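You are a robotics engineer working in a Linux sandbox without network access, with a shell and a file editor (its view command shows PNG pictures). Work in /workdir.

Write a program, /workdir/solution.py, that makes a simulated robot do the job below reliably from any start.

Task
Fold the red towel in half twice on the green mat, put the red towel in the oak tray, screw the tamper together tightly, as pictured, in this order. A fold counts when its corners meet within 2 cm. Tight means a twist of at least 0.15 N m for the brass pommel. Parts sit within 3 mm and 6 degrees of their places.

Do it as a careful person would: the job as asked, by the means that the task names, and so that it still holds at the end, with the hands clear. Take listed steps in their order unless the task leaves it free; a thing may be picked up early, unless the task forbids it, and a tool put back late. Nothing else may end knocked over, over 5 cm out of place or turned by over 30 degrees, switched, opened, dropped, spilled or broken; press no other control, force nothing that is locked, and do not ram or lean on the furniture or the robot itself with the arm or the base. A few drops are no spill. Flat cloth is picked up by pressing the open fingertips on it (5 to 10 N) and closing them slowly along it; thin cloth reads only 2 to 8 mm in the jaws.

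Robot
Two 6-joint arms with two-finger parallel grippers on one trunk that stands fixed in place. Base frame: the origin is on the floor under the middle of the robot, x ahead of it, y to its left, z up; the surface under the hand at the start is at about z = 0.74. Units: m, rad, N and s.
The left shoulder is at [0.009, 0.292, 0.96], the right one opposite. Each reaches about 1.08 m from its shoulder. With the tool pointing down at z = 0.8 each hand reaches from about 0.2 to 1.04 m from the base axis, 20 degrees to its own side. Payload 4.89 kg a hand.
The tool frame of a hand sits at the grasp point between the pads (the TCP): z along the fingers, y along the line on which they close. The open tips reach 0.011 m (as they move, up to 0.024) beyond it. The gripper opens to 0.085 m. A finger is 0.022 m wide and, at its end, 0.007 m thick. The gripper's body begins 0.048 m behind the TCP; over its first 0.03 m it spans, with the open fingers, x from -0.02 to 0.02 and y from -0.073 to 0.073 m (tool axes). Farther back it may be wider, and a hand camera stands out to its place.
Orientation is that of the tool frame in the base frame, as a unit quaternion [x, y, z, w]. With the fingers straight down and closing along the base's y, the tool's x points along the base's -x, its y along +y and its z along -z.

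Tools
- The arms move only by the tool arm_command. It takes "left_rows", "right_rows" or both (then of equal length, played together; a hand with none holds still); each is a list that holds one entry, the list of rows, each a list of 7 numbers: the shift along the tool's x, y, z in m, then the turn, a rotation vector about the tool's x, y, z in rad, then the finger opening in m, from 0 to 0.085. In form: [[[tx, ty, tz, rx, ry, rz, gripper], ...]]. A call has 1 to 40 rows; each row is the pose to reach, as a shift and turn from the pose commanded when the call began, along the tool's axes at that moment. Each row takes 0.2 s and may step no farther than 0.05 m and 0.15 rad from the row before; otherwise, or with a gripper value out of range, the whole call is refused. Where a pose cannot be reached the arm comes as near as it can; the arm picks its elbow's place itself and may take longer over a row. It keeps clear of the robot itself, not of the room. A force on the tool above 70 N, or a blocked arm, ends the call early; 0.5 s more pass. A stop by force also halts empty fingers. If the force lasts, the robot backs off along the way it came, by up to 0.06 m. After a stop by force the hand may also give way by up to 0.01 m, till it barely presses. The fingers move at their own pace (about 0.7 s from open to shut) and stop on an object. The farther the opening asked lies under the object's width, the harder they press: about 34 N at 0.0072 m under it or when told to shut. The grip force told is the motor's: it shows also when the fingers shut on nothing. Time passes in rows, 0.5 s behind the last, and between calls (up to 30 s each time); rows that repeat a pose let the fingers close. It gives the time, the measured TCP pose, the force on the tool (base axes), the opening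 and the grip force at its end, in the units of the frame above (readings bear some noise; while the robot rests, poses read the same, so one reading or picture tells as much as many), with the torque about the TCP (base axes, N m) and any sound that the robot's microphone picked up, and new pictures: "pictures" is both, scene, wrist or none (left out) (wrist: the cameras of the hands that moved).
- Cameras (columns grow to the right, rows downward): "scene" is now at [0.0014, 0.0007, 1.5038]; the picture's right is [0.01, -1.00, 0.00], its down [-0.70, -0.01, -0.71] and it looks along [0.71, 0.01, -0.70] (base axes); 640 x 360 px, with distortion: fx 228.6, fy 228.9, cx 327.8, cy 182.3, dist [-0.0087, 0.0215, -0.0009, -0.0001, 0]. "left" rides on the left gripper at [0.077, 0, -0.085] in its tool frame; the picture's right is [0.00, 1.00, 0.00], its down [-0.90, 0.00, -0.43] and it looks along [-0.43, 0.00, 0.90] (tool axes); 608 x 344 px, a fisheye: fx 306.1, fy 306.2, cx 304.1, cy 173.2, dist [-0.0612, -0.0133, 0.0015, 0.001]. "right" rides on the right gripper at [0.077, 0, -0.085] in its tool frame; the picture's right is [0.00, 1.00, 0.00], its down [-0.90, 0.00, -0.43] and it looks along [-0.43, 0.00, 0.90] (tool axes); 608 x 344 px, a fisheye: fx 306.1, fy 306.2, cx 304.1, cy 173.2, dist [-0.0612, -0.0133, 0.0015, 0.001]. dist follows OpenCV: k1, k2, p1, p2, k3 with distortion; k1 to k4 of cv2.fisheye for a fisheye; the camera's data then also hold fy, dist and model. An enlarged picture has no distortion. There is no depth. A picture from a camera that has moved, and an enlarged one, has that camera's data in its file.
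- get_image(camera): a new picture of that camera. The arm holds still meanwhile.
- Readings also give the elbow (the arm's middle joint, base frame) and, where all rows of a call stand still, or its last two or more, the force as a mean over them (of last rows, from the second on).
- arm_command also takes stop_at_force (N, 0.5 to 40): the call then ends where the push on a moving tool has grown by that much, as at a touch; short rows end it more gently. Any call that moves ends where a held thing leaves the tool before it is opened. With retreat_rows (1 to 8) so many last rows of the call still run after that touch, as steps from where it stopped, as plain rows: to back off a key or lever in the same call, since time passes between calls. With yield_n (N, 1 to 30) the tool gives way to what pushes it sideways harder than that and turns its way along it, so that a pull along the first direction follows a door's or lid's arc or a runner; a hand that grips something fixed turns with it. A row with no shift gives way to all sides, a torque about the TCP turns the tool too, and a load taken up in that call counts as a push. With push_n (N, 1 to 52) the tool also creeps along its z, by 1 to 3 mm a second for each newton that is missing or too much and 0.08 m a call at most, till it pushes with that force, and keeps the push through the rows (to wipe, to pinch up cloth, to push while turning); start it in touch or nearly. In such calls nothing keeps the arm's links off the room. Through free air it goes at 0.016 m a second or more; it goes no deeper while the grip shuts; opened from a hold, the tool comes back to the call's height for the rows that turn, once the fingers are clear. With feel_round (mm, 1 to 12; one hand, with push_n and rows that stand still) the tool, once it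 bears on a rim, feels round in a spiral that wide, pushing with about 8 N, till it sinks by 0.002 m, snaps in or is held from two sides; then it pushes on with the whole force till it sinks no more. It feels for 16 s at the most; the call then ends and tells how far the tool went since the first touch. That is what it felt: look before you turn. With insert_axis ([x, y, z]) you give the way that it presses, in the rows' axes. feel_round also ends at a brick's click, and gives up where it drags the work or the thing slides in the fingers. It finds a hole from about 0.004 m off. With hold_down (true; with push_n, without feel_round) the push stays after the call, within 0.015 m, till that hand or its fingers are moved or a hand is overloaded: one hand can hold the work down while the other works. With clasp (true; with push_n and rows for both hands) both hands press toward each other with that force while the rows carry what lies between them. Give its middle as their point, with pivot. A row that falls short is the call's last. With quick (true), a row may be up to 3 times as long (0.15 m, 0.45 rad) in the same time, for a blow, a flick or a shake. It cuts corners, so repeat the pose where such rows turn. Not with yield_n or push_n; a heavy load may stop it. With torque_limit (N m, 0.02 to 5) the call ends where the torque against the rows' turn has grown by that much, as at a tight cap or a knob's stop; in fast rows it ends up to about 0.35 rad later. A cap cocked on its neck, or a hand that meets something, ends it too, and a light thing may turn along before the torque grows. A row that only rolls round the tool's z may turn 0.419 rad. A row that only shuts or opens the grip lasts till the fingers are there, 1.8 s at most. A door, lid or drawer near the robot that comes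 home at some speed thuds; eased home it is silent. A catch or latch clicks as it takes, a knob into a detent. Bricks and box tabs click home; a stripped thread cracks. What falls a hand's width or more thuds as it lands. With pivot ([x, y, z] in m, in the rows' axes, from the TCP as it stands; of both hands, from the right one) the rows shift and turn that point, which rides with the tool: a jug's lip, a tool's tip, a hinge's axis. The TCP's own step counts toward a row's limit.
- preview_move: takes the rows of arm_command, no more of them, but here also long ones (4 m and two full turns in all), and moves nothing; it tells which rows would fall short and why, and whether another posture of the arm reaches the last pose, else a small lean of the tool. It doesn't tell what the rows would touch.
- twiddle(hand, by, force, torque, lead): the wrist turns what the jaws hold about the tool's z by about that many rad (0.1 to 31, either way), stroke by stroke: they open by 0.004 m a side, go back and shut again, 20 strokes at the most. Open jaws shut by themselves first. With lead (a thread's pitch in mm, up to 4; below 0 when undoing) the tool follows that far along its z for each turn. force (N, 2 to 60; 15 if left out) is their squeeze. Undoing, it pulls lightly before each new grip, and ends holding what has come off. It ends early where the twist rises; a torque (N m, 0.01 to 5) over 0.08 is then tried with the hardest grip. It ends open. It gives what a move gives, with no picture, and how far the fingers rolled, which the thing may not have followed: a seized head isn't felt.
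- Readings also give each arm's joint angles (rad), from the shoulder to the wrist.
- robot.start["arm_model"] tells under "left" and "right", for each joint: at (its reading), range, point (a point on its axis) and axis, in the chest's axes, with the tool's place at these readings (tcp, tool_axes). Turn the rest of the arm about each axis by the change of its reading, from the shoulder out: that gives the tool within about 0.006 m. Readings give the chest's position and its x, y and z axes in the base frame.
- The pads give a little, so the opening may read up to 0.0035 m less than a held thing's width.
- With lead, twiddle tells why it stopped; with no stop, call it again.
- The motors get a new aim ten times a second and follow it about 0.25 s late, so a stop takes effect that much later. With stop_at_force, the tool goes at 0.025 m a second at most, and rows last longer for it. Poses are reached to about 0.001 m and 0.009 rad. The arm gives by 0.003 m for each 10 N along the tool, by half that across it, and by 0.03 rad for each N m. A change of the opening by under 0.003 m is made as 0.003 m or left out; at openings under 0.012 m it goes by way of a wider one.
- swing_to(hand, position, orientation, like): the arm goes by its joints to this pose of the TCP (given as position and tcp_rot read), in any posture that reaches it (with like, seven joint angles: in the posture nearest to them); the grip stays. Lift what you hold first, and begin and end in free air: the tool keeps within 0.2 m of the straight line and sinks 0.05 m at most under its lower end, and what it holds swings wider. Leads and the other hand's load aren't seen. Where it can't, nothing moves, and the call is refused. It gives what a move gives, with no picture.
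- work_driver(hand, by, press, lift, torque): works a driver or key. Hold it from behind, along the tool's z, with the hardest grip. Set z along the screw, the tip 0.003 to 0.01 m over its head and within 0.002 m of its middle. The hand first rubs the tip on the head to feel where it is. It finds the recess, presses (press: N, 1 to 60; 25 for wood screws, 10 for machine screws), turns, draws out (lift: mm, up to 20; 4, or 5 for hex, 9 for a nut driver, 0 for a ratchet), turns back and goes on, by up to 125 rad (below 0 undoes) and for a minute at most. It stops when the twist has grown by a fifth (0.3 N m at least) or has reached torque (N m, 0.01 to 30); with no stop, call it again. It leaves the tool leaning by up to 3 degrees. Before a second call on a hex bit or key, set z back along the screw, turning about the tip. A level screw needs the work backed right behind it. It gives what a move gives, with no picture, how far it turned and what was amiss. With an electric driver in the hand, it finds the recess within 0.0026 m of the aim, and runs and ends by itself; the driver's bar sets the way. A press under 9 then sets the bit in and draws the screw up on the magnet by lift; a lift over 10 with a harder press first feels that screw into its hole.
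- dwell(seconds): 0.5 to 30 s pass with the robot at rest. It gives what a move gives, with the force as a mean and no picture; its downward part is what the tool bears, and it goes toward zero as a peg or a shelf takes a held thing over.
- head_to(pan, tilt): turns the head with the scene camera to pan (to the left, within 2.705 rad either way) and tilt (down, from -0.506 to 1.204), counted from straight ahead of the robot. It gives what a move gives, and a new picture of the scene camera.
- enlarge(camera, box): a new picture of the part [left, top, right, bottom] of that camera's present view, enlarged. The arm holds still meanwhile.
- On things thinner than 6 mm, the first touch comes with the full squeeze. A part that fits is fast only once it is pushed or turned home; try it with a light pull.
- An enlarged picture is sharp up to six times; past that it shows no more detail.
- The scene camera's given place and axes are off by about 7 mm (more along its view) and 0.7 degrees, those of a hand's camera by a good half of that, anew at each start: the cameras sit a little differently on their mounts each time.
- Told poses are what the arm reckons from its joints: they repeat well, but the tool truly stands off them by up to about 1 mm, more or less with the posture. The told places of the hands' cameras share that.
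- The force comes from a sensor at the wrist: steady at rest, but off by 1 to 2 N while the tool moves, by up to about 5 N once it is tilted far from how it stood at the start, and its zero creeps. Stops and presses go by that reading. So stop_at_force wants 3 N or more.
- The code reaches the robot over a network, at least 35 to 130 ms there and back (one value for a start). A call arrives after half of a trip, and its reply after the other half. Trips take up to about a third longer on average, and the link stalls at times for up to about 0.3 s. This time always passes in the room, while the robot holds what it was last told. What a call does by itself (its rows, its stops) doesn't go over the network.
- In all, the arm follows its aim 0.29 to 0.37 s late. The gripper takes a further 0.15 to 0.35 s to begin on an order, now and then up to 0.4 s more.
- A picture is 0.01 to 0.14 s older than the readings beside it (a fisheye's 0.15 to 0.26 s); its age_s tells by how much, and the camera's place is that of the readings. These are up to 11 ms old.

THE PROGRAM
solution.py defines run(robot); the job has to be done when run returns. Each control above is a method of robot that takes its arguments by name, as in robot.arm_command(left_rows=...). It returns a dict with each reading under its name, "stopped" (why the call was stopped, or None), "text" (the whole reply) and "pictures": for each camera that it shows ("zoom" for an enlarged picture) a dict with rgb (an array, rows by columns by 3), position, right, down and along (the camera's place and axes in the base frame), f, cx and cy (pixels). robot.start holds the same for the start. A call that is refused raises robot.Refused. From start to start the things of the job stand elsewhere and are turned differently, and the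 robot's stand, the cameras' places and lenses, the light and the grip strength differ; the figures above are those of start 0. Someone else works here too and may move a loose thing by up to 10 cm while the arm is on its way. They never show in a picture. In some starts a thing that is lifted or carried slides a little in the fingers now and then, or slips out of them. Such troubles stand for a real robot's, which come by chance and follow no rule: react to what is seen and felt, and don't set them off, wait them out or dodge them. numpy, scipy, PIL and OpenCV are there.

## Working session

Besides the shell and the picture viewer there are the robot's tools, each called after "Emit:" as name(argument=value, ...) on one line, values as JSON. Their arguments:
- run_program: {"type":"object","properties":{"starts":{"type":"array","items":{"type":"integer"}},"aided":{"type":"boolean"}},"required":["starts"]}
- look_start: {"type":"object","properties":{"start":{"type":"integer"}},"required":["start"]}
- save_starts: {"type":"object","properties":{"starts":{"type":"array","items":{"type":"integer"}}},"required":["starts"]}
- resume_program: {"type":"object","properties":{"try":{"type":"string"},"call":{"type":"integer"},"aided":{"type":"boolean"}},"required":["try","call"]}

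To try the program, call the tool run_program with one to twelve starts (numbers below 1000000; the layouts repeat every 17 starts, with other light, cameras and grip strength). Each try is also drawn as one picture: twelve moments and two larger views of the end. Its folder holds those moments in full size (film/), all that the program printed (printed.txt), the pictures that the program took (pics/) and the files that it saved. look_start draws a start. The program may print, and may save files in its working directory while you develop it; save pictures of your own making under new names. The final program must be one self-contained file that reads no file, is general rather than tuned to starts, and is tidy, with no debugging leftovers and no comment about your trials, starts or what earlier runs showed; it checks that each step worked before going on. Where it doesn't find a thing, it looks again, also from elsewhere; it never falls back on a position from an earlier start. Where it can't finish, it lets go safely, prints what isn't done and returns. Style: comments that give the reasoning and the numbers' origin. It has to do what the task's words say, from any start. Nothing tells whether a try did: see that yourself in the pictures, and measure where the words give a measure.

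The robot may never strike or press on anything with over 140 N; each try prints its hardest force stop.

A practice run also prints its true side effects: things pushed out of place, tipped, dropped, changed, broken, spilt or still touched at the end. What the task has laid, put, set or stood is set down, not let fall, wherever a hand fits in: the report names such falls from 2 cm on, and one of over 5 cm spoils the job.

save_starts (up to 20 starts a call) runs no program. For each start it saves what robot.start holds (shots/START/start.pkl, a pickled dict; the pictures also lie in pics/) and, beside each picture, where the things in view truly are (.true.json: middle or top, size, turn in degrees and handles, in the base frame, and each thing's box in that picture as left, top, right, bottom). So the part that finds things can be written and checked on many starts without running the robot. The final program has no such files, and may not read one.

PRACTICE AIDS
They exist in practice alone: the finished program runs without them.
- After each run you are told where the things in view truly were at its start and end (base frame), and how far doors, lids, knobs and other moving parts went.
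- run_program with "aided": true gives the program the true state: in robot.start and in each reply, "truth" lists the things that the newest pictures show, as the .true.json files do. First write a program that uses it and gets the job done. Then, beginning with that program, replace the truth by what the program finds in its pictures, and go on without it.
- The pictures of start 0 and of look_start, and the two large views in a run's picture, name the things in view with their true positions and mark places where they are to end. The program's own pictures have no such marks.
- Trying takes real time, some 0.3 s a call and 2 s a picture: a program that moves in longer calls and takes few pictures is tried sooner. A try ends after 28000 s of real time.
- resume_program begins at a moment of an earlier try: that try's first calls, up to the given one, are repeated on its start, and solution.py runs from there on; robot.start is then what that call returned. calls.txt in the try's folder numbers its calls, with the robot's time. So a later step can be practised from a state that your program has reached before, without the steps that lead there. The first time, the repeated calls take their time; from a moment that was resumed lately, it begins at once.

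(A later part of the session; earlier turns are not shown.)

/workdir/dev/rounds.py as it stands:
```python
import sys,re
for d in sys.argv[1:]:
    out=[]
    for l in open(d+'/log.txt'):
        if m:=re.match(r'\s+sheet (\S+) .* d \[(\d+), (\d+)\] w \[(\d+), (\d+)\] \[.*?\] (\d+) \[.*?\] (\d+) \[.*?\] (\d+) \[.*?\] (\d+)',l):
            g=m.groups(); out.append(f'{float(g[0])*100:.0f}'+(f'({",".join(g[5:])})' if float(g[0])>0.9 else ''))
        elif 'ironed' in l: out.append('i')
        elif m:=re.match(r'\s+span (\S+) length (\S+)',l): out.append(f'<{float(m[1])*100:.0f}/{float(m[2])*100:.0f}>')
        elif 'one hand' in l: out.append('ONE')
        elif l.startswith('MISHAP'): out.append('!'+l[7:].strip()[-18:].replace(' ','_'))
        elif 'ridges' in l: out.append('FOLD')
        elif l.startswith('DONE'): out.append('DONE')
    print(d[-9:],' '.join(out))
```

Emit:
run_program(starts=[185,186,187,188,189,190,191,192,193,194,195,196], aided=true)

```text
start 185: the program ran to its end; ended at 535 s after 289 calls; force stops 0; side effects: none; picture: runs/081_start185/film.png
truly, at the start (base frame, m): red towel middle [0.798, 0.028, 0.76], its own corners [[0.74, -0.005, 0.743], [0.846, -0.066, 0.75], [0.858, -0.021, 0.743], [0.757, 0.139, 0.743]], 23% lying open; green mat top [0.745, 0.005, 0.742], turned -90.0 degrees; towel tray top [0.746, 0.333, 0.746], turned -89.0 degrees; tamping disc middle [0.711, -0.32, 0.777], turned 31.0 degrees; blue levelling collar middle [0.808, -0.279, 0.745], turned -69.0 degrees; walnut tamper grip middle [0.94, -0.072, 0.758], turned 13.0 degrees; brass pommel middle [0.896, -0.257, 0.749], turned -62.0 degrees; new seal middle [0.675, -0.403, 0.745], turned -90.0 degrees; brass crown disc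 middle [0.655, -0.481, 0.745], turned -90.0 degrees; cracked seal middle [0.76, -0.403, 0.745], turned -90.0 degrees; knurled nut middle [0.655, -0.553, 0.748], turned -90.0 degrees; oak tray middle [0.746, 0.333, 0.754], turned -89.0 degrees; yellow tray middle [0.72, -0.66, 0.751], turned -90.0 degrees
truly, at the end (base frame, m): red towel middle [0.634, 0.022, 0.743], its own corners [[0.556, -0.1, 0.753], [0.551, -0.096, 0.748], [0.554, 0.146, 0.733], [0.554, 0.136, 0.74]], 50% lying open; green mat top [0.745, 0.005, 0.742], turned -90.0 degrees; towel tray top [0.746, 0.333, 0.746], turned -89.0 degrees; tamping disc middle [0.711, -0.32, 0.777], turned 31.0 degrees; blue levelling collar middle [0.808, -0.279, 0.745], turned -69.0 degrees; walnut tamper grip middle [0.94, -0.072, 0.758], turned 13.0 degrees; brass pommel middle [0.896, -0.257, 0.749], turned -62.0 degrees; new seal middle [0.675, -0.403, 0.745], turned -90.0 degrees; cracked seal middle [0.76, -0.403, 0.745], turned -90.0 degrees; brass crown disc middle [0.655, -0.481, 0.745], turned -90.0 degrees; knurled nut middle [0.655, -0.553, 0.748], turned -90.0 degrees; yellow tray middle [0.72, -0.66, 0.751], turned -90.0 degrees; leaflet middle [1.009, -0.57, 0.873], turned -90.0 degrees
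the first fold is askew; trying again

start 186: the program ran to its end; ended at 398 s after 204 calls; force stops 0; side effects: none; picture: runs/081_start186/film.png
truly, at the start (base frame, m): red towel middle [0.754, -0.129, 0.76], its own corners [[0.676, -0.143, 0.745], [0.76, -0.226, 0.747], [0.778, -0.225, 0.757], [0.77, -0.007, 0.743]], 22% lying open; green mat top [0.745, -0.095, 0.742], turned -90.0 degrees; towel tray top [0.764, 0.241, 0.746], turned -97.0 degrees; tamping disc middle [0.841, -0.33, 0.778], turned -97.0 degrees; blue levelling collar middle [0.943, -0.396, 0.745], turned -112.0 degrees; walnut tamper grip middle [0.656, -0.321, 0.759], turned -112.0 degrees; brass pommel middle [0.745, -0.381, 0.749], turned 24.0 degrees; new seal middle [0.675, -0.503, 0.745], turned -90.0 degrees; brass crown disc middle [0.655, -0.581, 0.745], turned -90.0 degrees; cracked seal middle [0.76, -0.503, 0.745], turned -90.0 degrees; knurled nut middle [0.655, -0.653, 0.748], turned -90.0 degrees; oak tray middle [0.764, 0.241, 0.754], turned -97.0 degrees; yellow tray middle [0.72, -0.76, 0.751], turned -90.0 degrees
truly, at the end (base frame, m): red towel middle [0.756, 0.241, 0.751], its own corners [[0.678, 0.305, 0.753], [0.681, 0.307, 0.747], [0.69, 0.313, 0.76], [0.677, 0.306, 0.755]], 25% lying open; green mat top [0.745, -0.095, 0.742], turned -90.0 degrees; towel tray top [0.764, 0.241, 0.746], turned -97.0 degrees; tamping disc middle [0.841, -0.33, 0.778], turned -97.0 degrees; blue levelling collar middle [0.943, -0.396, 0.745], turned -112.0 degrees; walnut tamper grip middle [0.656, -0.321, 0.759], turned -112.0 degrees; brass pommel middle [0.745, -0.381, 0.749], turned 24.0 degrees; new seal middle [0.675, -0.503, 0.745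], turned -90.0 degrees; cracked seal middle [0.76, -0.503, 0.745], turned -90.0 degrees; oak tray middle [0.764, 0.241, 0.754], turned -97.0 degrees; brass crown disc middle [0.655, -0.581, 0.745], turned -90.0 degrees; knurled nut middle [0.655, -0.653, 0.748], turned -90.0 degrees; yellow tray middle [0.72, -0.76, 0.751], turned -90.0 degrees; leaflet middle [1.009, -0.67, 0.873], turned -90.0 degrees

start 187: the program ran to its end; ended at 306 s after 154 calls; force stops 0; side effects: none; picture: runs/081_start187/film.png
truly, at the start (base frame, m): red towel middle [0.752, -0.069, 0.759], its own corners [[0.696, -0.089, 0.743], [0.788, -0.161, 0.748], [0.823, -0.126, 0.743], [0.709, 0.045, 0.743]], 23% lying open; towel tray top [0.775, 0.306, 0.746], turned -90.0 degrees; tamping disc middle [0.908, -0.333, 0.777], turned -94.0 degrees; blue levelling collar middle [0.813, -0.302, 0.745], turned 6.0 degrees; walnut tamper grip middle [0.654, -0.443, 0.758], turned -44.0 degrees; brass pommel middle [0.731, -0.312, 0.749], turned -172.0 degrees; new seal middle [0.725, -0.453, 0.745], turned -90.0 degrees; brass crown disc middle [0.705, -0.531, 0.745], turned -90.0 degrees; cracked seal middle [0.81, -0.453, 0.745], turned -90.0 degrees; knurled nut middle [0.705, -0.603, 0.748], turned -90.0 degrees
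truly, at the end (base frame, m): red towel middle [0.772, 0.317, 0.751], its own corners [[0.695, 0.381, 0.753], [0.692, 0.376, 0.756], [0.69, 0.354, 0.747], [0.693, 0.381, 0.75]], 26% lying open; green mat top [0.795, -0.045, 0.742], turned -90.0 degrees; towel tray top [0.774, 0.307, 0.746], turned -91.0 degrees; tamping disc middle [0.908, -0.333, 0.777], turned -94.0 degrees; blue levelling collar middle [0.813, -0.302, 0.745], turned 6.0 degrees; walnut tamper grip middle [0.654, -0.443, 0.758], turned -44.0 degrees; brass pommel middle [0.731, -0.312, 0.749], turned -172.0 degrees; new seal middle [0.725, -0.453, 0.745], turned -90.0 degrees; cracked seal middle [0.81, -0.453, 0.745], turned -90.0 degrees; oak tray middle [0.774, 0.307, 0.754], turned -91.0 degrees; brass crown disc middle [0.705, -0.531, 0.745], turned -90.0 degrees; knurled nut middle [0.705, -0.603, 0.748], turned -90.0 degrees; yellow tray middle [0.77, -0.71, 0.751], turned -90.0 degrees; leaflet middle [1.059, -0.62, 0.873], turned -90.0 degrees

start 188: the program ran to its end; ended at 305 s after 299 calls; force stops 0; side effects: none; picture: runs/081_start188/film.png
truly, at the start (base frame, m): red towel middle [0.83, -0.013, 0.76], its own corners [[0.754, -0.026, 0.746], [0.821, -0.111, 0.744], [0.84, -0.098, 0.759], [0.848, 0.105, 0.744]], 21% lying open; green mat top [0.845, 0.005, 0.742], turned -90.0 degrees; towel tray top [0.842, 0.336, 0.746], turned -90.0 degrees; tamping disc middle [0.814, -0.321, 0.777], turned -137.0 degrees; blue levelling collar middle [0.912, -0.229, 0.746], turned -125.0 degrees; walnut tamper grip middle [0.935, -0.33, 0.758], turned 19.0 degrees; brass pommel middle [0.72, -0.236, 0.749], turned 7.0 degrees; brass crown disc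 middle [0.755, -0.481, 0.745], turned -90.0 degrees; new seal middle [0.775, -0.403, 0.745], turned -90.0 degrees; knurled nut middle [0.755, -0.553, 0.748], turned -90.0 degrees; cracked seal middle [0.86, -0.403, 0.745], turned -90.0 degrees; yellow tray middle [0.82, -0.66, 0.751], turned -90.0 degrees
truly, at the end (base frame, m): red towel middle [0.829, -0.018, 0.744], its own corners [[0.932, 0.137, 0.764], [0.931, -0.109, 0.745], [0.709, -0.148, 0.746], [0.709, 0.149, 0.743]], 90% lying open; green mat top [0.845, 0.005, 0.742], turned -90.0 degrees; towel tray top [0.842, 0.336, 0.746], turned -90.0 degrees; tamping disc middle [0.814, -0.321, 0.777], turned -137.0 degrees; blue levelling collar middle [0.912, -0.229, 0.746], turned -125.0 degrees; walnut tamper grip middle [0.935, -0.33, 0.758], turned 19.0 degrees; brass pommel middle [0.72, -0.236, 0.749], turned 7.0 degrees; new seal middle [0.775, -0.403, 0.745], turned -90.0 degrees; brass crown disc middle [0.755, -0.481, 0.745], turned -90.0 degrees; oak tray middle [0.842, 0.336, 0.754], turned -90.0 degrees; cracked seal middle [0.86, -0.403, 0.745], turned -90.0 degrees; knurled nut middle [0.755, -0.553, 0.748], turned -90.0 degrees
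the hands could not get there; trying again
the hands could not get there; trying again
the hands could not get there; trying again
the hands could not get there; trying again
the hands could not get there; trying again
the hands could not get there; trying again
the hands could not get there; trying again
the hands could not get there; trying again
the hands could not get there; trying again
the hands could not get there; trying again
the hands could not get there; trying again
the hands could not get there; trying again

start 189: the program ran to its end; ended at 275 s after 282 calls; force stops 0; side effects: none; picture: runs/081_start189/film.png
truly, at the start (base frame, m): red towel middle [0.862, 0.061, 0.762], its own corners [[0.81, 0.041, 0.744], [0.916, -0.017, 0.745], [0.929, 0.005, 0.747], [0.796, 0.152, 0.743]], 20% lying open; green mat top [0.845, 0.005, 0.742], turned -90.0 degrees; towel tray top [0.814, 0.347, 0.746], turned -93.0 degrees; tamping disc middle [0.955, -0.303, 0.777], turned 157.0 degrees; blue levelling collar middle [0.877, -0.252, 0.745], turned -93.0 degrees; walnut tamper grip middle [0.72, -0.26, 0.758], turned -9.0 degrees; brass pommel middle [0.784, -0.312, 0.749], turned 55.0 degrees; new seal middle [0.775, -0.403, 0.745], turned -90.0 degrees; brass crown disc middle [0.755, -0.481, 0.745], turned -90.0 degrees; knurled nut middle [0.755, -0.553, 0.748], turned -90.0 degrees; cracked seal middle [0.86, -0.403, 0.745], turned -90.0 degrees; oak tray middle [0.814, 0.347, 0.754], turned -93.0 degrees
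truly, at the end (base frame, m): red towel middle [0.832, 0.013, 0.746], its own corners [[0.951, 0.163, 0.747], [0.95, -0.137, 0.753], [0.721, -0.164, 0.743], [0.72, 0.104, 0.743]], 85% lying open; green mat top [0.845, 0.005, 0.742], turned -90.0 degrees; towel tray top [0.814, 0.347, 0.746], turned -93.0 degrees; tamping disc middle [0.955, -0.303, 0.777], turned 157.0 degrees; blue levelling collar middle [0.877, -0.252, 0.745], turned -93.0 degrees; walnut tamper grip middle [0.72, -0.26, 0.758], turned -9.0 degrees; brass pommel middle [0.784, -0.312, 0.749], turned 55.0 degrees; new seal middle [0.775, -0.403, 0.745], turned -90.0 degrees; oak tray middle [0.814, 0.347, 0.754], turned -93.0 degrees; brass crown disc middle [0.755, -0.481, 0.745], turned -90.0 degrees; cracked seal middle [0.86, -0.403, 0.745], turned -90.0 degrees; knurled nut middle [0.755, -0.553, 0.748], turned -90.0 degrees
the hands could not get there; trying again
the hands could not get there; trying again
the hands could not get there; trying again
the hands could not get there; trying again
the hands could not get there; trying again
the hands could not get there; trying again
the hands could not get there; trying again
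the hands could not get there; trying again
the hands could not get there; trying again
the hands could not get there; trying again
the hands could not get there; trying again
the hands could not get there; trying again

start 190: the program ran to its end; ended at 254 s after 129 calls; force stops 0; side effects: none; picture: runs/081_start190/film.png
truly, at the start (base frame, m): red towel middle [0.783, -0.088, 0.763], its own corners [[0.728, -0.098, 0.743], [0.813, -0.185, 0.749], [0.817, -0.104, 0.795], [0.804, 0.027, 0.743]], 25% lying open; green mat top [0.745, -0.095, 0.742], turned -90.0 degrees; towel tray top [0.723, 0.239, 0.746], turned -91.0 degrees; tamping disc middle [1.057, -0.33, 0.777], turned -48.0 degrees; blue levelling collar middle [0.655, -0.357, 0.745], turned 100.0 degrees; walnut tamper grip middle [0.827, -0.474, 0.758], turned -178.0 degrees; brass pommel middle [0.758, -0.362, 0.749], turned -57.0 degrees; new seal middle [0.675, -0.503, 0.745], turned -90.0 degrees; oak tray middle [0.723, 0.239, 0.754], turned -91.0 degrees; brass crown disc middle [0.655, -0.581, 0.745], turned -90.0 degrees; cracked seal middle [0.76, -0.503, 0.745], turned -90.0 degrees; knurled nut middle [0.655, -0.653, 0.748], turned -90.0 degrees
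truly, at the end (base frame, m): red towel middle [0.716, 0.238, 0.751], its own corners [[0.63, 0.293, 0.748], [0.634, 0.297, 0.747], [0.639, 0.294, 0.755], [0.629, 0.295, 0.749]], 26% lying open; green mat top [0.745, -0.095, 0.742], turned -90.0 degrees; towel tray top [0.723, 0.239, 0.746], turned -91.0 degrees; tamping disc middle [1.057, -0.33, 0.777], turned -48.0 degrees; blue levelling collar middle [0.655, -0.357, 0.745], turned 100.0 degrees; walnut tamper grip middle [0.827, -0.474, 0.758], turned -178.0 degrees; brass pommel middle [0.758, -0.362, 0.749], turned -57.0 degrees; new seal middle [0.675, -0.503, 0.745], turned -90.0 degrees; cracked seal middle [0.76, -0.503, 0.745], turned -90.0 degrees; oak tray middle [0.723, 0.239, 0.754], turned -91.0 degrees; brass crown disc middle [0.655, -0.581, 0.745], turned -90.0 degrees; knurled nut middle [0.655, -0.653, 0.748], turned -90.0 degrees; yellow tray middle [0.72, -0.76, 0.751], turned -90.0 degrees; leaflet middle [1.009, -0.67, 0.873], turned -90.0 degrees

start 191: the program ran to its end; ended at 526 s after 297 calls; force stops 0; side effects: none; picture: runs/081_start191/film.png
truly, at the start (base frame, m): red towel middle [0.814, 0.034, 0.758], its own corners [[0.756, 0.031, 0.743], [0.75, -0.1, 0.745], [0.862, -0.028, 0.743], [0.876, 0.157, 0.743]], 29% lying open; green mat top [0.795, -0.045, 0.742], turned -90.0 degrees; towel tray top [0.862, 0.291, 0.746], turned -89.0 degrees; tamping disc middle [0.944, -0.343, 0.777], turned -36.0 degrees; blue levelling collar middle [0.841, -0.289, 0.745], turned -2.0 degrees; walnut tamper grip middle [0.728, -0.295, 0.758], turned -98.0 degrees; brass pommel middle [0.728, -0.355, 0.749], turned 122.0 degrees; new seal middle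 [0.725, -0.453, 0.745], turned -90.0 degrees; brass crown disc middle [0.705, -0.531, 0.745], turned -90.0 degrees; oak tray middle [0.862, 0.291, 0.754], turned -89.0 degrees; cracked seal middle [0.81, -0.453, 0.745], turned -90.0 degrees; knurled nut middle [0.705, -0.603, 0.748], turned -90.0 degrees
truly, at the end (base frame, m): red towel middle [0.804, -0.049, 0.748], its own corners [[0.658, 0.019, 0.754], [0.798, 0.1, 0.749], [0.746, -0.129, 0.744], [0.768, -0.163, 0.743]], 54% lying open; green mat top [0.795, -0.045, 0.742], turned -90.0 degrees; towel tray top [0.862, 0.291, 0.746], turned -89.0 degrees; tamping disc middle [0.944, -0.343, 0.777], turned -36.0 degrees; blue levelling collar middle [0.841, -0.289, 0.745], turned -2.0 degrees; walnut tamper grip middle [0.728, -0.295, 0.758], turned -98.0 degrees; brass pommel middle [0.728, -0.355, 0.749], turned 122.0 degrees; new seal middle [0.725, -0.453, 0.745], turned -90.0 degrees; cracked seal middle [0.81, -0.453, 0.745], turned -90.0 degrees; brass crown disc middle [0.705, -0.531, 0.745], turned -90.0 degrees; knurled nut middle [0.705, -0.603, 0.748], turned -90.0 degrees; yellow tray middle [0.77, -0.71, 0.751], turned -90.0 degrees; leaflet middle [1.059, -0.62, 0.873], turned -90.0 degrees
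the towel does not lie folded in the tray; trying again
the towel slipped out of the fingers; trying again

start 192: the program ran to its end; ended at 285 s after 146 calls; force stops 0; side effects: none; picture: runs/081_start192/film.png
truly, at the start (base frame, m): red towel middle [0.772, -0.002, 0.76], its own corners [[0.697, -0.026, 0.743], [0.777, -0.102, 0.748], [0.811, -0.078, 0.743], [0.759, 0.121, 0.744]], 25% lying open; green mat top [0.745, 0.005, 0.742], turned -90.0 degrees; towel tray top [0.755, 0.342, 0.746], turned -92.0 degrees; tamping disc middle [0.908, -0.184, 0.778], turned -156.0 degrees; blue levelling collar middle [0.783, -0.266, 0.745], turned -76.0 degrees; walnut tamper grip middle [0.86, -0.334, 0.758], turned 15.0 degrees; brass pommel middle [0.614, -0.304, 0.749], turned 46.0 degrees; new seal middle [0.675, -0.403, 0.745], turned -90.0 degrees; oak tray middle [0.755, 0.342, 0.754], turned -92.0 degrees; cracked seal middle [0.76, -0.403, 0.745], turned -90.0 degrees; brass crown disc middle [0.655, -0.481, 0.745], turned -90.0 degrees; knurled nut middle [0.655, -0.553, 0.748], turned -90.0 degrees; yellow tray middle [0.72, -0.66, 0.751], turned -90.0 degrees; leaflet middle [1.009, -0.57, 0.873], turned -90.0 degrees
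truly, at the end (base frame, m): red towel middle [0.742, 0.343, 0.751], its own corners [[0.668, 0.409, 0.761], [0.667, 0.406, 0.763], [0.678, 0.41, 0.747], [0.671, 0.412, 0.753]], 26% lying open; green mat top [0.745, 0.005, 0.742], turned -90.0 degrees; towel tray top [0.755, 0.343, 0.746], turned -92.0 degrees; tamping disc middle [0.908, -0.184, 0.778], turned -156.0 degrees; blue levelling collar middle [0.783, -0.266, 0.745], turned -76.0 degrees; walnut tamper grip middle [0.86, -0.334, 0.758], turned 15.0 degrees; brass pommel middle [0.614, -0.304, 0.749], turned 46.0 degrees; new seal middle [0.675, -0.403, 0.745], turned -90.0 degrees; cracked seal middle [0.76, -0.403, 0.745], turned -90.0 degrees; oak tray middle [0.755, 0.343, 0.754], turned -92.0 degrees; brass crown disc middle [0.655, -0.481, 0.745], turned -90.0 degrees; knurled nut middle [0.655, -0.553, 0.748], turned -90.0 degrees; yellow tray middle [0.72, -0.66, 0.751], turned -90.0 degrees; leaflet middle [1.009, -0.57, 0.873], turned -90.0 degrees

start 193: the program ran to its end; ended at 670 s after 442 calls; force stops 0; side effects: none; picture: runs/081_start193/film.png
truly, at the start (base frame, m): red towel middle [0.882, 0.06, 0.76], its own corners [[0.809, 0.048, 0.745], [0.879, -0.044, 0.746], [0.907, -0.039, 0.745], [0.905, 0.193, 0.743]], 25% lying open; green mat top [0.845, 0.005, 0.742], turned -90.0 degrees; towel tray top [0.863, 0.351, 0.746], turned -93.0 degrees; tamping disc middle [1.043, -0.284, 0.777], turned -63.0 degrees; blue levelling collar middle [0.881, -0.296, 0.745], turned -7.0 degrees; walnut tamper grip middle [0.73, -0.26, 0.758], turned 67.0 degrees; brass pommel middle [0.763, -0.333, 0.749], turned 57.0 degrees; new seal middle [0.775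, -0.403, 0.745], turned -90.0 degrees; brass crown disc middle [0.755, -0.481, 0.745], turned -90.0 degrees; cracked seal middle [0.86, -0.403, 0.745], turned -90.0 degrees; knurled nut middle [0.755, -0.553, 0.748], turned -90.0 degrees; yellow tray middle [0.82, -0.66, 0.751], turned -90.0 degrees
truly, at the end (base frame, m): red towel middle [0.825, 0.012, 0.752], its own corners [[0.844, 0.113, 0.743], [0.782, 0.159, 0.743], [0.796, 0.012, 0.746], [0.809, 0.039, 0.75]], 42% lying open; green mat top [0.845, 0.005, 0.742], turned -90.0 degrees; towel tray top [0.863, 0.351, 0.746], turned -93.0 degrees; tamping disc middle [1.043, -0.284, 0.777], turned -63.0 degrees; blue levelling collar middle [0.881, -0.296, 0.745], turned -7.0 degrees; walnut tamper grip middle [0.73, -0.26, 0.758], turned 67.0 degrees; brass pommel middle [0.763, -0.333, 0.749], turned 57.0 degrees; new seal middle [0.775, -0.403, 0.745], turned -90.0 degrees; cracked seal middle [0.86, -0.403, 0.745], turned -90.0 degrees; brass crown disc middle [0.755, -0.481, 0.745], turned -90.0 degrees; knurled nut middle [0.755, -0.553, 0.748], turned -90.0 degrees; yellow tray middle [0.82, -0.66, 0.751], turned -90.0 degrees; leaflet middle [1.14, 0.083, 0.873], turned -89.0 degrees; leaflet middle [1.109, -0.57, 0.873], turned -90.0 degrees
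the towel does not lie folded in the tray; trying again
the hands could not get there; trying again
the hands could not get there; trying again
the hands could not get there; trying again
the hands could not get there; trying again
the hands could not get there; trying again
the hands could not get there; trying again
the hands could not get there; trying again
the towel's hems were not caught; trying again

start 194: the program ran to its end; ended at 526 s after 295 calls; force stops 0; side effects: none; picture: runs/081_start194/film.png
truly, at the start (base frame, m): red towel middle [0.746, 0.007, 0.762], its own corners [[0.693, -0.021, 0.743], [0.791, -0.085, 0.749], [0.799, -0.05, 0.743], [0.687, 0.12, 0.744]], 22% lying open; green mat top [0.745, 0.005, 0.742], turned -90.0 degrees; towel tray top [0.707, 0.329, 0.746], turned -93.0 degrees; tamping disc middle [0.657, -0.235, 0.777], turned -125.0 degrees; blue levelling collar middle [0.998, -0.165, 0.745], turned 75.0 degrees; walnut tamper grip middle [0.841, -0.295, 0.758], turned 47.0 degrees; brass pommel middle [0.597, -0.343, 0.749], turned -39.0 degrees; new seal middle [0.675, -0.403, 0.745], turned -90.0 degrees; brass crown disc middle [0.655, -0.481, 0.745], turned -90.0 degrees; knurled nut middle [0.655, -0.553, 0.748], turned -90.0 degrees; cracked seal middle [0.76, -0.403, 0.745], turned -90.0 degrees; oak tray middle [0.707, 0.329, 0.754], turned -93.0 degrees; yellow tray middle [0.72, -0.66, 0.751], turned -90.0 degrees
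truly, at the end (base frame, m): red towel middle [0.747, 0.057, 0.745], its own corners [[0.867, -0.113, 0.745], [0.826, 0.125, 0.764], [0.623, 0.199, 0.767], [0.63, -0.093, 0.745]], 85% lying open; green mat top [0.745, 0.005, 0.742], turned -90.0 degrees; towel tray top [0.718, 0.327, 0.746], turned -91.0 degrees; tamping disc middle [0.657, -0.235, 0.777], turned -125.0 degrees; blue levelling collar middle [0.998, -0.165, 0.745], turned 75.0 degrees; walnut tamper grip middle [0.841, -0.295, 0.758], turned 47.0 degrees; brass pommel middle [0.597, -0.343, 0.749], turned -39.0 degrees; new seal middle [0.675, -0.403, 0.745], turned -90.0 degrees; cracked seal middle [0.76, -0.403, 0.745], turned -90.0 degrees; brass crown disc middle [0.655, -0.481, 0.745], turned -90.0 degrees; knurled nut middle [0.655, -0.553, 0.748], turned -90.0 degrees; yellow tray middle [0.72, -0.66, 0.751], turned -90.0 degrees; leaflet middle [1.009, -0.57, 0.873], turned -90.0 degrees; oak tray middle [0.718, 0.327, 0.754], turned -91.0 degrees; leaflet middle [1.059, 0.101, 0.873], turned -89.0 degrees
the towel slipped out of the fingers; trying again
a finger met something beside the towel; trying again
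a finger met something beside the towel; trying again

start 195: the program ran to its end; ended at 252 s after 129 calls; force stops 0; side effects: none; picture: runs/081_start195/film.png
truly, at the start (base frame, m): red towel middle [0.763, 0.007, 0.76], its own corners [[0.69, 0.002, 0.743], [0.752, -0.091, 0.747], [0.785, -0.05, 0.771], [0.826, 0.122, 0.743]], 24% lying open; green mat top [0.745, 0.005, 0.742], turned -90.0 degrees; towel tray top [0.713, 0.328, 0.746], turned -91.0 degrees; tamping disc middle [0.917, -0.284, 0.777], turned 153.0 degrees; blue levelling collar middle [0.752, -0.317, 0.745], turned -62.0 degrees; walnut tamper grip middle [0.836, -0.266, 0.758], turned -44.0 degrees; brass pommel middle [0.679, -0.235, 0.749], turned -20.0 degrees; new seal middle [0.675, -0.403, 0.745], turned -90.0 degrees; brass crown disc middle [0.655, -0.481, 0.745], turned -90.0 degrees; cracked seal middle [0.76, -0.403, 0.745], turned -90.0 degrees; knurled nut middle [0.655, -0.553, 0.748], turned -90.0 degrees; oak tray middle [0.713, 0.328, 0.754], turned -91.0 degrees; yellow tray middle [0.72, -0.66, 0.751], turned -90.0 degrees
truly, at the end (base frame, m): red towel middle [0.704, 0.329, 0.75], its own corners [[0.625, 0.392, 0.748], [0.626, 0.393, 0.747], [0.626, 0.394, 0.757], [0.621, 0.389, 0.754]], 25% lying open; green mat top [0.745, 0.005, 0.742], turned -90.0 degrees; towel tray top [0.713, 0.328, 0.746], turned -91.0 degrees; tamping disc middle [0.917, -0.284, 0.777], turned 153.0 degrees; blue levelling collar middle [0.752, -0.317, 0.745], turned -62.0 degrees; walnut tamper grip middle [0.836, -0.266, 0.758], turned -44.0 degrees; brass pommel middle [0.679, -0.235, 0.749], turned -20.0 degrees; new seal middle [0.675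, -0.403, 0.745], turned -90.0 degrees; cracked seal middle [0.76, -0.403, 0.745], turned -90.0 degrees; oak tray middle [0.713, 0.328, 0.754], turned -91.0 degrees; brass crown disc middle [0.655, -0.481, 0.745], turned -90.0 degrees; knurled nut middle [0.655, -0.553, 0.748], turned -90.0 degrees; yellow tray middle [0.72, -0.66, 0.751], turned -90.0 degrees; leaflet middle [1.009, -0.57, 0.873], turned -90.0 degrees

start 196: the program ran to its end; ended at 577 s after 314 calls; force stops 0; side effects: none; picture: runs/081_start196/film.png
truly, at the start (base frame, m): red towel middle [0.766, 0.001, 0.758], its own corners [[0.706, 0.003, 0.743], [0.702, -0.126, 0.745], [0.819, -0.067, 0.743], [0.793, 0.129, 0.743]], 28% lying open; green mat top [0.745, 0.005, 0.742], turned -90.0 degrees; towel tray top [0.799, 0.342, 0.746], turned -86.0 degrees; tamping disc middle [0.94, -0.198, 0.777], turned -71.0 degrees; blue levelling collar middle [0.773, -0.303, 0.745], turned 172.0 degrees; walnut tamper grip middle [0.651, -0.27, 0.758], turned 45.0 degrees; brass pommel middle [1.046, -0.179, 0.749], turned 30.0 degrees; new seal middle [0.675, -0.403, 0.745], turned -90.0 degrees; cracked seal middle [0.76, -0.403, 0.745], turned -90.0 degrees; brass crown disc middle [0.655, -0.481, 0.745], turned -90.0 degrees; knurled nut middle [0.655, -0.553, 0.748], turned -90.0 degrees; yellow tray middle [0.72, -0.66, 0.751], turned -90.0 degrees
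truly, at the end (base frame, m): red towel middle [0.722, 0.032, 0.744], its own corners [[0.611, 0.214, 0.743], [0.601, -0.128, 0.743], [0.832, -0.145, 0.754], [0.85, 0.191, 0.754]], 99% lying open; green mat top [0.745, 0.005, 0.742], turned -90.0 degrees; towel tray top [0.799, 0.342, 0.746], turned -86.0 degrees; tamping disc middle [0.94, -0.198, 0.777], turned -71.0 degrees; blue levelling collar middle [0.773, -0.303, 0.745], turned 172.0 degrees; walnut tamper grip middle [0.623, -0.299, 0.755], turned 152.0 degrees; brass pommel middle [1.046, -0.179, 0.749], turned 30.0 degrees; new seal middle [0.675, -0.403, 0.745], turned -90.0 degrees; cracked seal middle [0.76, -0.403, 0.745], turned -90.0 degrees; brass crown disc middle [0.655, -0.481, 0.745], turned -90.0 degrees; knurled nut middle [0.655, -0.553, 0.748], turned -90.0 degrees; yellow tray middle [0.72, -0.66, 0.751], turned -90.0 degrees; leaflet middle [1.009, -0.57, 0.873], turned -90.0 degrees; leaflet middle [1.046, 0.118, 0.873], turned -93.0 degrees
the towel slipped out of the fingers; trying again
```

```bash
cd /workdir; python3 dev/corners.py runs/081_*; python3 dev/rounds.py runs/081_*; for s in 188 189; do echo == $s; grep -n -B6 -m1 "could not get there" runs/081_start$s/log.txt | cut -c1-260; done
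```

```text
081_185  NL b2 z6  NR*b8 z0  FL*b8 z2  FR b2 z10  | f1 N 6 F10 st fold is askew
081_186  NL*b3 z6  NR b3 z5  FL b5 z7  FR*b8 z13  | f1 N 4 F12 | 15/30 o[2,8,5,7] z[14,27,12,0] | 14/17 o[1,12,1,1] z[9,13,7,0] | 14/16 o[2,12,2,1] z[8,13,6,0] 
081_187  NL b2 z4  NR*b3 z0  FL*b0 z15 FR b5 z2   | f1 N 4 F 7 |  2/15 o[0,1,0,0] z[14,15,12,0] | 17/24 o[3,2,3,14] z[17,20,14,0] | 27/28 o[3,2,2,24] z[6,9,3,0] 
081_190  NL*b0 z0  NR b1 z0  FL b0 z0  FR*b1 z1   | f1 N 4 F 8 | 11/13 o[7,3,2,5] z[0,8,0,0] | 10/11 o[3,6,2,2] z[2,8,1,0] | 10/11 o[3,7,2,3] z[2,8,1,0] 
081_191  NL b3 z0  NR*b4 z3  FL*b0 z9  FR b3 z5   | f1 N 6 F 7 |  5/21 o[1,3,1,1] z[20,21,13,0] |  7/12 o[3,2,4,2] z[10,11,4,0] lded in the tray
081_191  NL b3 z4  NR*b2 z13 FL*b9 z1  FR b3 z0   t of the fingers
081_192  NL b3 z0  NR*b1 z15 FL*b0 z15 FR b5 z0   | f1 N 4 F14 |  8/18 o[3,3,3,4] z[16,17,8,0] | 14/25 o[3,6,3,8] z[19,21,11,0] | 11/19 o[1,4,2,8] z[14,16,6,0] 
081_193  NL*b2 z0  NR b3 z4  FL b2 z6  FR*b3 z22  | f1 N18 F 9 | 33/35 o[21,5,12,5] z[13,18,23,0] | 31/31 o[11,6,20,6] z[7,11,10,0] | 32/32 o[11,7,20,7] z[6,9,9,0] lded in the tray
081_193  NL b2 z0  NR*b4 z3  FL*b4 z0  FR b6 z1   ld not get there
081_193  NL b2 z0  NR*b4 z3  FL*b3 z0  FR b3 z0   ld not get there
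081_193  NL b2 z0  NR*b5 z3  FL*b3 z0  FR b3 z0   ld not get there
081_193  NL b2 z0  NR*b5 z3  FL*b2 z0  FR b5 z0   ld not get there
081_193  NL b2 z0  NR*b5 z3  FL*b2 z0  FR b3 z0   ld not get there
081_193  NL b3 z0  NR*b5 z3  FL*b2 z0  FR b4 z0   ld not get there
081_193  NL b2 z0  NR*b5 z3  FL*b1 z0  FR b3 z0   ld not get there
081_193  NL b2 z0  NR*b5 z3  FL*b1 z0  FR b4 z0    were not caught
081_195  NL*b1 z0  NR b2 z0  FL b6 z5  FR*b1 z9   | f1 N 2 F 5 | 10/15 o[8,2,2,1] z[10,15,3,0] |  7/10 o[5,2,0,0] z[7,10,1,0] |  7/10 o[5,1,0,0] z[7,10,1,0] 
_start185 23 <24/20> 70 <30/23> 87 i 59 i 72 <25/22> 80 <28/22> 79 <27/23> 81 <30/22> 88 i 86 i 84 <26/23> 64 <26/23> 90(3,4,16,6) <33/21> 88 i 77 <32/23> 99(10,5,6,23) i 80 <32/22> 90 i 100(3,8,8,4) i 100(2,8,8,2) FOLD 48 !irst_fold_is_askew 50
_start186 23 <27/18> 80 <42/16> 56 <26/22> 78 <30/22> 91(4,8,10,1) <33/24> 99(3,3,6,11) i 100(3,3,5,8) FOLD 51 i 24 25 i 25 DONE
_start187 24 <27/14> 40 <31/22> 84 <32/22> 100(2,2,21,4) i 101(2,3,0,5) FOLD 51 i 25 26 i 26 DONE
_start188 22 <30/12> 39 <28/20> 67 <29/22> 85 <27/22> 92(8,4,8,5) !ould_not_get_there 92(8,3,8,5) !ould_not_get_there 92(8,4,9,4) !ould_not_get_there 92(7,4,8,4) !ould_not_get_there 92(8,4,9,4) !ould_not_get_there 92(8,4,9,5) !ould_not_get_there 92(8,4,9,4) !ould_not_get_there 92(8,4,8,4) !ould_not_get_there 92(8,3,7,4) !ould_not_get_there 92(8,4,9,4) !ould_not_get_there 92(8,4,9,4) !ould_not_get_there 92(8,4,8,5) !ould_not_get_there
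_start189 20 <30/20> 50 <24/22> 73 <30/24> 85 !ould_not_get_there 86 !ould_not_get_there 86 !ould_not_get_there 86 !ould_not_get_there 86 !ould_not_get_there 86 !ould_not_get_there 86 !ould_not_get_there 85 !ould_not_get_there 86 !ould_not_get_there 86 !ould_not_get_there 85 !ould_not_get_there 85 !ould_not_get_there
_start190 29 <30/16> 49 <33/25> 100(0,1,0,0) i 100(0,1,0,1) FOLD 51 i 25 26 i 26 DONE
_start191 30 <37/17> 56 <33/17> 43 <36/15> 51 <33/22> 98(2,5,1,6) i 98(3,4,0,3) FOLD 50 i 26 25 !folded_in_the_tray 11 ONE 42 <29/24> 89 <32/23> 98(2,21,13,3) i 98(2,20,9,3) i 98(3,2,9,3) FOLD !out_of_the_fingers ONE 36 <22/21> 56
_start192 26 <30/20> 58 <26/23> 79 <32/22> 99(3,1,20,5) i 100(3,1,0,5) FOLD 50 i 26 26 i 26 DONE
_start193 27 <31/16> 66 <30/23> 96(1,2,8,6) i 100(2,3,2,3) FOLD 51 i 26 26 i 27 !folded_in_the_tray 13 ONE 36 <33/22> 86 <33/23> 98(3,3,4,2) i 99(2,4,4,6) FOLD !ould_not_get_there 99(2,4,4,3) i 99(2,4,3,3) FOLD !ould_not_get_there 100(3,5,3,4) i 100(2,5,3,3) FOLD !ould_not_get_there 99(2,5,3,4) i 99(2,5,2,5) FOLD !ould_not_get_there 99(2,5,2,5) i 98(2,5,2,3) FOLD !ould_not_get_there 99(2,5,3,4) i 98(3,5,2,4) FOLD !ould_not_get_there 98(3,5,2,3) i 98(2,5,1,3) FOLD !ould_not_get_there 98(3,5,2,1) i 98(2,5,1,4) FOLD !ms_were_not_caught ONE 43
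_start194 25 <31/18> 57 <28/22> 79 <32/22> 88 i 97(5,1,9,6) i 98(3,1,9,13) !out_of_the_fingers ONE 38 <24/14> 53 ONE 30 <21/28> 70 <39/13> 40 <29/20> 65 <22/22> 78 <25/22> 81 <24/23> 86 <22/22> 90 !g_beside_the_towel 90 !g_beside_the_towel 90 <24/25> 86
_start195 26 <33/12> 42 <35/25> 100(1,1,6,3) i 100(1,2,6,1) FOLD 51 i 25 27 i 27 DONE
_start196 29 <38/14> 55 <24/23> 84 <23/22> 83 <38/19> 57 <28/21> 81 <34/22> 96(3,13,11,6) i 98(4,14,5,2) i 98(5,13,5,2) <32/22> 98(1,3,2,9) i 100(1,3,4,15) !out_of_the_fingers ONE 42 <33/11> 39 <37/17> 28 ONE 31 <25/17> 78 <28/21> 85 <32/22> 101(2,12,12,3) i 101(3,12,7,0) i 101(2,11,7,0)
== 188
49-   preview: left hand would fall short: row 7 (row 7: joint 3 at its end (1 is at the shoulder); short by 0.032 m and 0.017 rad; no clear posture reaches the last
50-   preview: left hand would fall short: row 7, 8, 9, 10, 11, 12, 13, 14 (row 7: joint 3 at its end (1 is at the shoulder); short by 0.032 m and 0.017 rad; no clea
51-   preview: left hand would fall short: row 14 (row 14: joint 3 at its end (1 is at the shoulder); short by 0.032 m and 0.017 rad; no clear posture reaches the la
52-   preview: left hand would fall short: row 9 (row 9: joint 3 at its end (1 is at the shoulder); short by 0.012 m and 0.017 rad; no clear posture reaches the last
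53-   preview: left hand would fall short: row 9, 10, 11, 12, 13, 14, 15, 16, 17, 18 (row 9: joint 3 at its end (1 is at the shoulder); short by 0.012 m and 0.017 ra
54-   preview: left hand would fall short: row 18 (row 18: joint 3 at its end (1 is at the shoulder); short by 0.012 m and 0.017 rad; no clear posture reaches the la
55:MISHAP the hands could not get there
== 189
39-   preview: right hand would fall short: row 7 (row 7: joint 3 at its end (1 is at the shoulder); short by 0.021 m and 0.017 rad; no clear posture reaches the las
40-   preview: right hand would fall short: row 14 (row 14: joint 3 at its end (1 is at the shoulder); short by 0.021 m and 0.017 rad; no clear posture reaches the l
41-   preview: right hand would fall short: row 7, 8, 9, 10, 11, 12, 13, 14 (row 7: joint 3 at its end (1 is at the shoulder); short by 0.021 m and 0.017 rad; no cle
42-   preview: right hand would fall short: row 10 (row 10: joint 3 at its end (1 is at the shoulder); short by 0.017 m and 0.035 rad; no clear posture reaches the l
43-   preview: right hand would fall short: row 19 (row 19: joint 3 at its end (1 is at the shoulder); short by 0.017 m and 0.035 rad; no clear posture reaches the l
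44-   preview: right hand would fall short: row 10, 11, 12, 13, 14, 15, 16, 17, 18, 19 (row 10: joint 3 at its end (1 is at the shoulder); short by 0.017 m and 0.035
45:MISHAP the hands could not get there
```

```bash
cd /workdir; grep -v "preview" runs/081_start193/log.txt | sed -n '18,75p' | cut -c1-230; grep -m3 preview runs/081_start193/log.txt
```

```text
  pair [0.743, 0.086] [0.903, -0.182] 1.5 1.0 hem 1.0 cost 0.033 [-1.76, 2.77]
  refine left [0.743, 0.086] [0.744, 0.087] yaw -1.763 nod 0.0
  refine right [0.903, -0.182] [0.897, -0.178] yaw 2.773 nod 0.0
[64s] pinched [[776,80,754],[926,-156,754],[875,-18,744],[921,182,746]] 0.62 [177,147,280,205,140,338] w 1.9 2.7 
[68s] lifted [[785,147,1102],[784,-124,1085],[794,-157,878],[815,164,892]] 0.15 [213,210,272,322,378,348] w 1.9 2.7 
[70s] taut [[785,166,1102],[784,-143,1084],[770,-158,872],[811,172,882]] 0.08 [222,213,310,333,398,375] w 1.9 2.7 STOP stopped in row 6 (right hand): the force on the tool changed by as much as was asked; the commanded 
  span 0.302 length 0.231
[77s] laid [[926,163,752],[922,-150,746],[717,-175,747],[711,177,743]] 0.88 [216,207,313,352,397,389] w 1.9 3.4 
[84s] look [[949,174,751],[929,-151,763],[717,-175,747],[711,177,743]] 0.95 [238,214,326,352,419,394] w 85.1 40.3 
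  sheet 0.961 box [247, 359] 0.01 d [236, 235] w [353, 351] [713, 177] 1 [715, -176] 2 [950, 185] 8 [950, -165] 6
[97s] ironed [[956,166,749],[965,-170,765],[733,-191,747],[715,162,743]] 0.99 [241,234,337,353,421,416] w 65.7 65.7 
[100s] look [[956,166,749],[965,-170,765],[733,-191,747],[715,162,743]] 0.99 [241,234,337,353,421,416] w 85.1 40.3 
  sheet 0.999 box [250, 362] 0.06 d [241, 248] w [355, 353] [715, 161] 2 [731, -193] 3 [956, 169] 2 [980, -182] 3
  ridges [(0.06, 0.42), (0.06, 0.35)]
[120s] pinched [[962,152,748],[962,-157,767],[728,-177,747],[719,146,743]] 0.92 [243,236,310,323,404,389] w 1.9 2.3 
  free True
[126s] taut [[692,127,804],[740,108,813],[722,-117,809],[715,-109,805]] 0.09 [237,226,52,11,246,219] w 1.9 2.3 STOP stopped in row 4 (left hand): the force on the tool changed by as much as was asked; the commanded p
[131s] on mat [[728,133,750],[724,124,743],[733,-123,743],[721,-108,743]] 0.49 [241,247,12,19,256,232] w 1.9 2.3 
  lengths [0.161, 0.164]
[139s] laid [[650,127,745],[653,118,726],[664,-128,740],[653,-113,739]] 0.49 [240,247,21,19,255,231] w 1.9 2.3 
[145s] look [[650,127,744],[654,118,725],[664,-128,740],[653,-113,738]] 0.51 [240,247,21,19,255,231] w 84.7 40.3 
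  sheet 0.511 box [181, 258] 0.03 d [177, 177] w [258, 251] [649, 129] 5 [654, -129] 13 [826, 134] 9 [831, -116] 1
  slant -0.023 dd -0.001 endoff 0.009 short 0.011
  pitch 0.45
[155s] clamped [[649,127,745],[654,118,725],[660,-123,750],[652,-109,761]] 0.51 [237,242,22,20,250,230] w 84.7 2.3 
  far 0.027 0.07
[167s] pinched [[656,124,750],[654,118,726],[661,-123,751],[652,-109,761]] 0.47 [233,242,25,19,247,230] w 2.3 2.3 
  twist 0.0
  free True
[174s] over [[655,125,750],[653,118,727],[656,115,764],[642,94,765]] 0.25 [37,37,24,25,17,46] w 2.3 2.3 
[176s] open [[656,124,752],[653,117,727],[654,115,762],[643,95,767]] 0.26 [35,35,26,23,14,47] w 22.4 22.4 
[179s] free [[655,125,750],[653,118,727],[649,113,746],[637,95,743]] 0.27 [36,20,24,22,14,32] w 22.4 22.4 
[190s] ironed [[655,125,750],[653,118,727],[647,109,745],[638,96,740]] 0.27 [35,21,24,17,19,30] w 65.0 22.4 
[195s] look [[655,125,750],[653,118,727],[647,109,745],[638,96,740]] 0.27 [35,21,24,17,19,30] w 84.7 40.3 
  sheet 0.261 box [188, 131] 0.03 d [189, 173] w [133, 122] [637, 128] 22 [655, -3] 2 [827, 125] 2 [829, 2] 2
  top layer [4.934, -12.913]
  tray 0.8080000281333923 [0.862, 0.351] -2.578 true [0.863, 0.351, 0.746] -93.0
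  pitch 0.45
[209s] clamped [[663,124,760],[656,114,758],[652,109,763],[645,98,764]] 0.27 [32,8,12,13,19,20] w 4.6 40.3 
[214s] hangs [[894,111,968],[884,101,971],[884,97,976],[879,86,981]] 0.09 [32,6,14,13,19,19] w 4.6 40.3 
[218s] laid [[744,124,771],[735,113,772],[734,109,778],[728,98,781]] 0.25 [32,7,14,13,19,19] w 4.6 40.3 
[219s] open [[752,124,773],[734,111,768],[743,106,784],[736,98,786]] 0.24 [33,19,23,11,23,22] w 25.1 40.3 
[221s] shut [[745,123,771],[736,115,770],[734,106,778],[729,97,781]] 0.25 [32,12,12,11,21,22] w 4.6 40.3 
[227s] over tray [[942,396,992],[933,388,994],[932,379,1001],[928,370,1005]] 0.09 [32,11,12,11,22,22] w 4.2 40.3 
  tray 0.6010000109672546 [0.866, 0.351] -0.859 true [0.863, 0.351, 0.746] -93.0
[232s] laid [[792,415,773],[785,406,774],[783,397,782],[777,388,784]] 0.25 [33,12,11,11,22,22] w 4.6 40.3 
[234s] open [[800,415,775],[781,402,768],[790,398,786],[783,390,787]] 0.25 [33,21,24,11,23,23] w 25.1 40.3 
[237s] free [[786,420,757],[774,411,747],[772,398,758],[766,396,754]] 0.26 [31,17,18,7,26,18] w 25.1 40.3 
  tray 0.7990000247955322 [0.862, 0.349] -2.578 true [0.863, 0.351, 0.746] -93.0
[240s] look [[786,420,757],[774,411,747],[772,398,758],[766,396,754]] 0.26 [31,17,18,7,26,18] w 85.1 40.3 
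  sheet 0.264 box [189, 145] -0.04 d [178, 176] w [143, 123] [762, 424] 9 [770, 281] 1 [939, 407] 0 [947, 283] 2
  room 0.016 0.741 0.0
[253s] ironed [[786,420,756],[774,411,747],[771,397,756],[765,395,753]] 0.27 [33,17,17,7,27,19] w 65.0 40.3 
  tray 0.7950000166893005 [0.862, 0.349] -2.578 true [0.863, 0.351, 0.746] -93.0
[256s] look [[786,420,756],[774,411,747],[771,397,756],[765,395,753]] 0.27 [33,17,17,7,27,19] w 84.7 40.3 
  sheet 0.266 box [190, 145] -0.05 d [182, 173] w [148, 124] [763, 430] 12 [774, 281] 0 [944, 406] 2 [948, 282] 2
MISHAP the towel does not lie folded in the tray
[263s] look [[786,420,756],[774,411,747],[771,397,756],[765,395,753]] 0.27 [33,17,17,7,27,19] w 85.1 40.3 
   preview: right hand would fall short: row 8 (row 8: the arm would meet the other arm; short by 0.011 m and 0.017 rad; another posture of the arm reaches the la
   preview: right hand would fall short: row 14 (row 14: the arm would meet the other arm; short by 0.011 m and 0.017 rad; another posture of the arm reaches the 
   preview: left hand would fall short: row 12, 13, 14 (row 12: the arm would meet the other arm; short by 0.014 m and 0.017 rad; another posture of the arm reach
```

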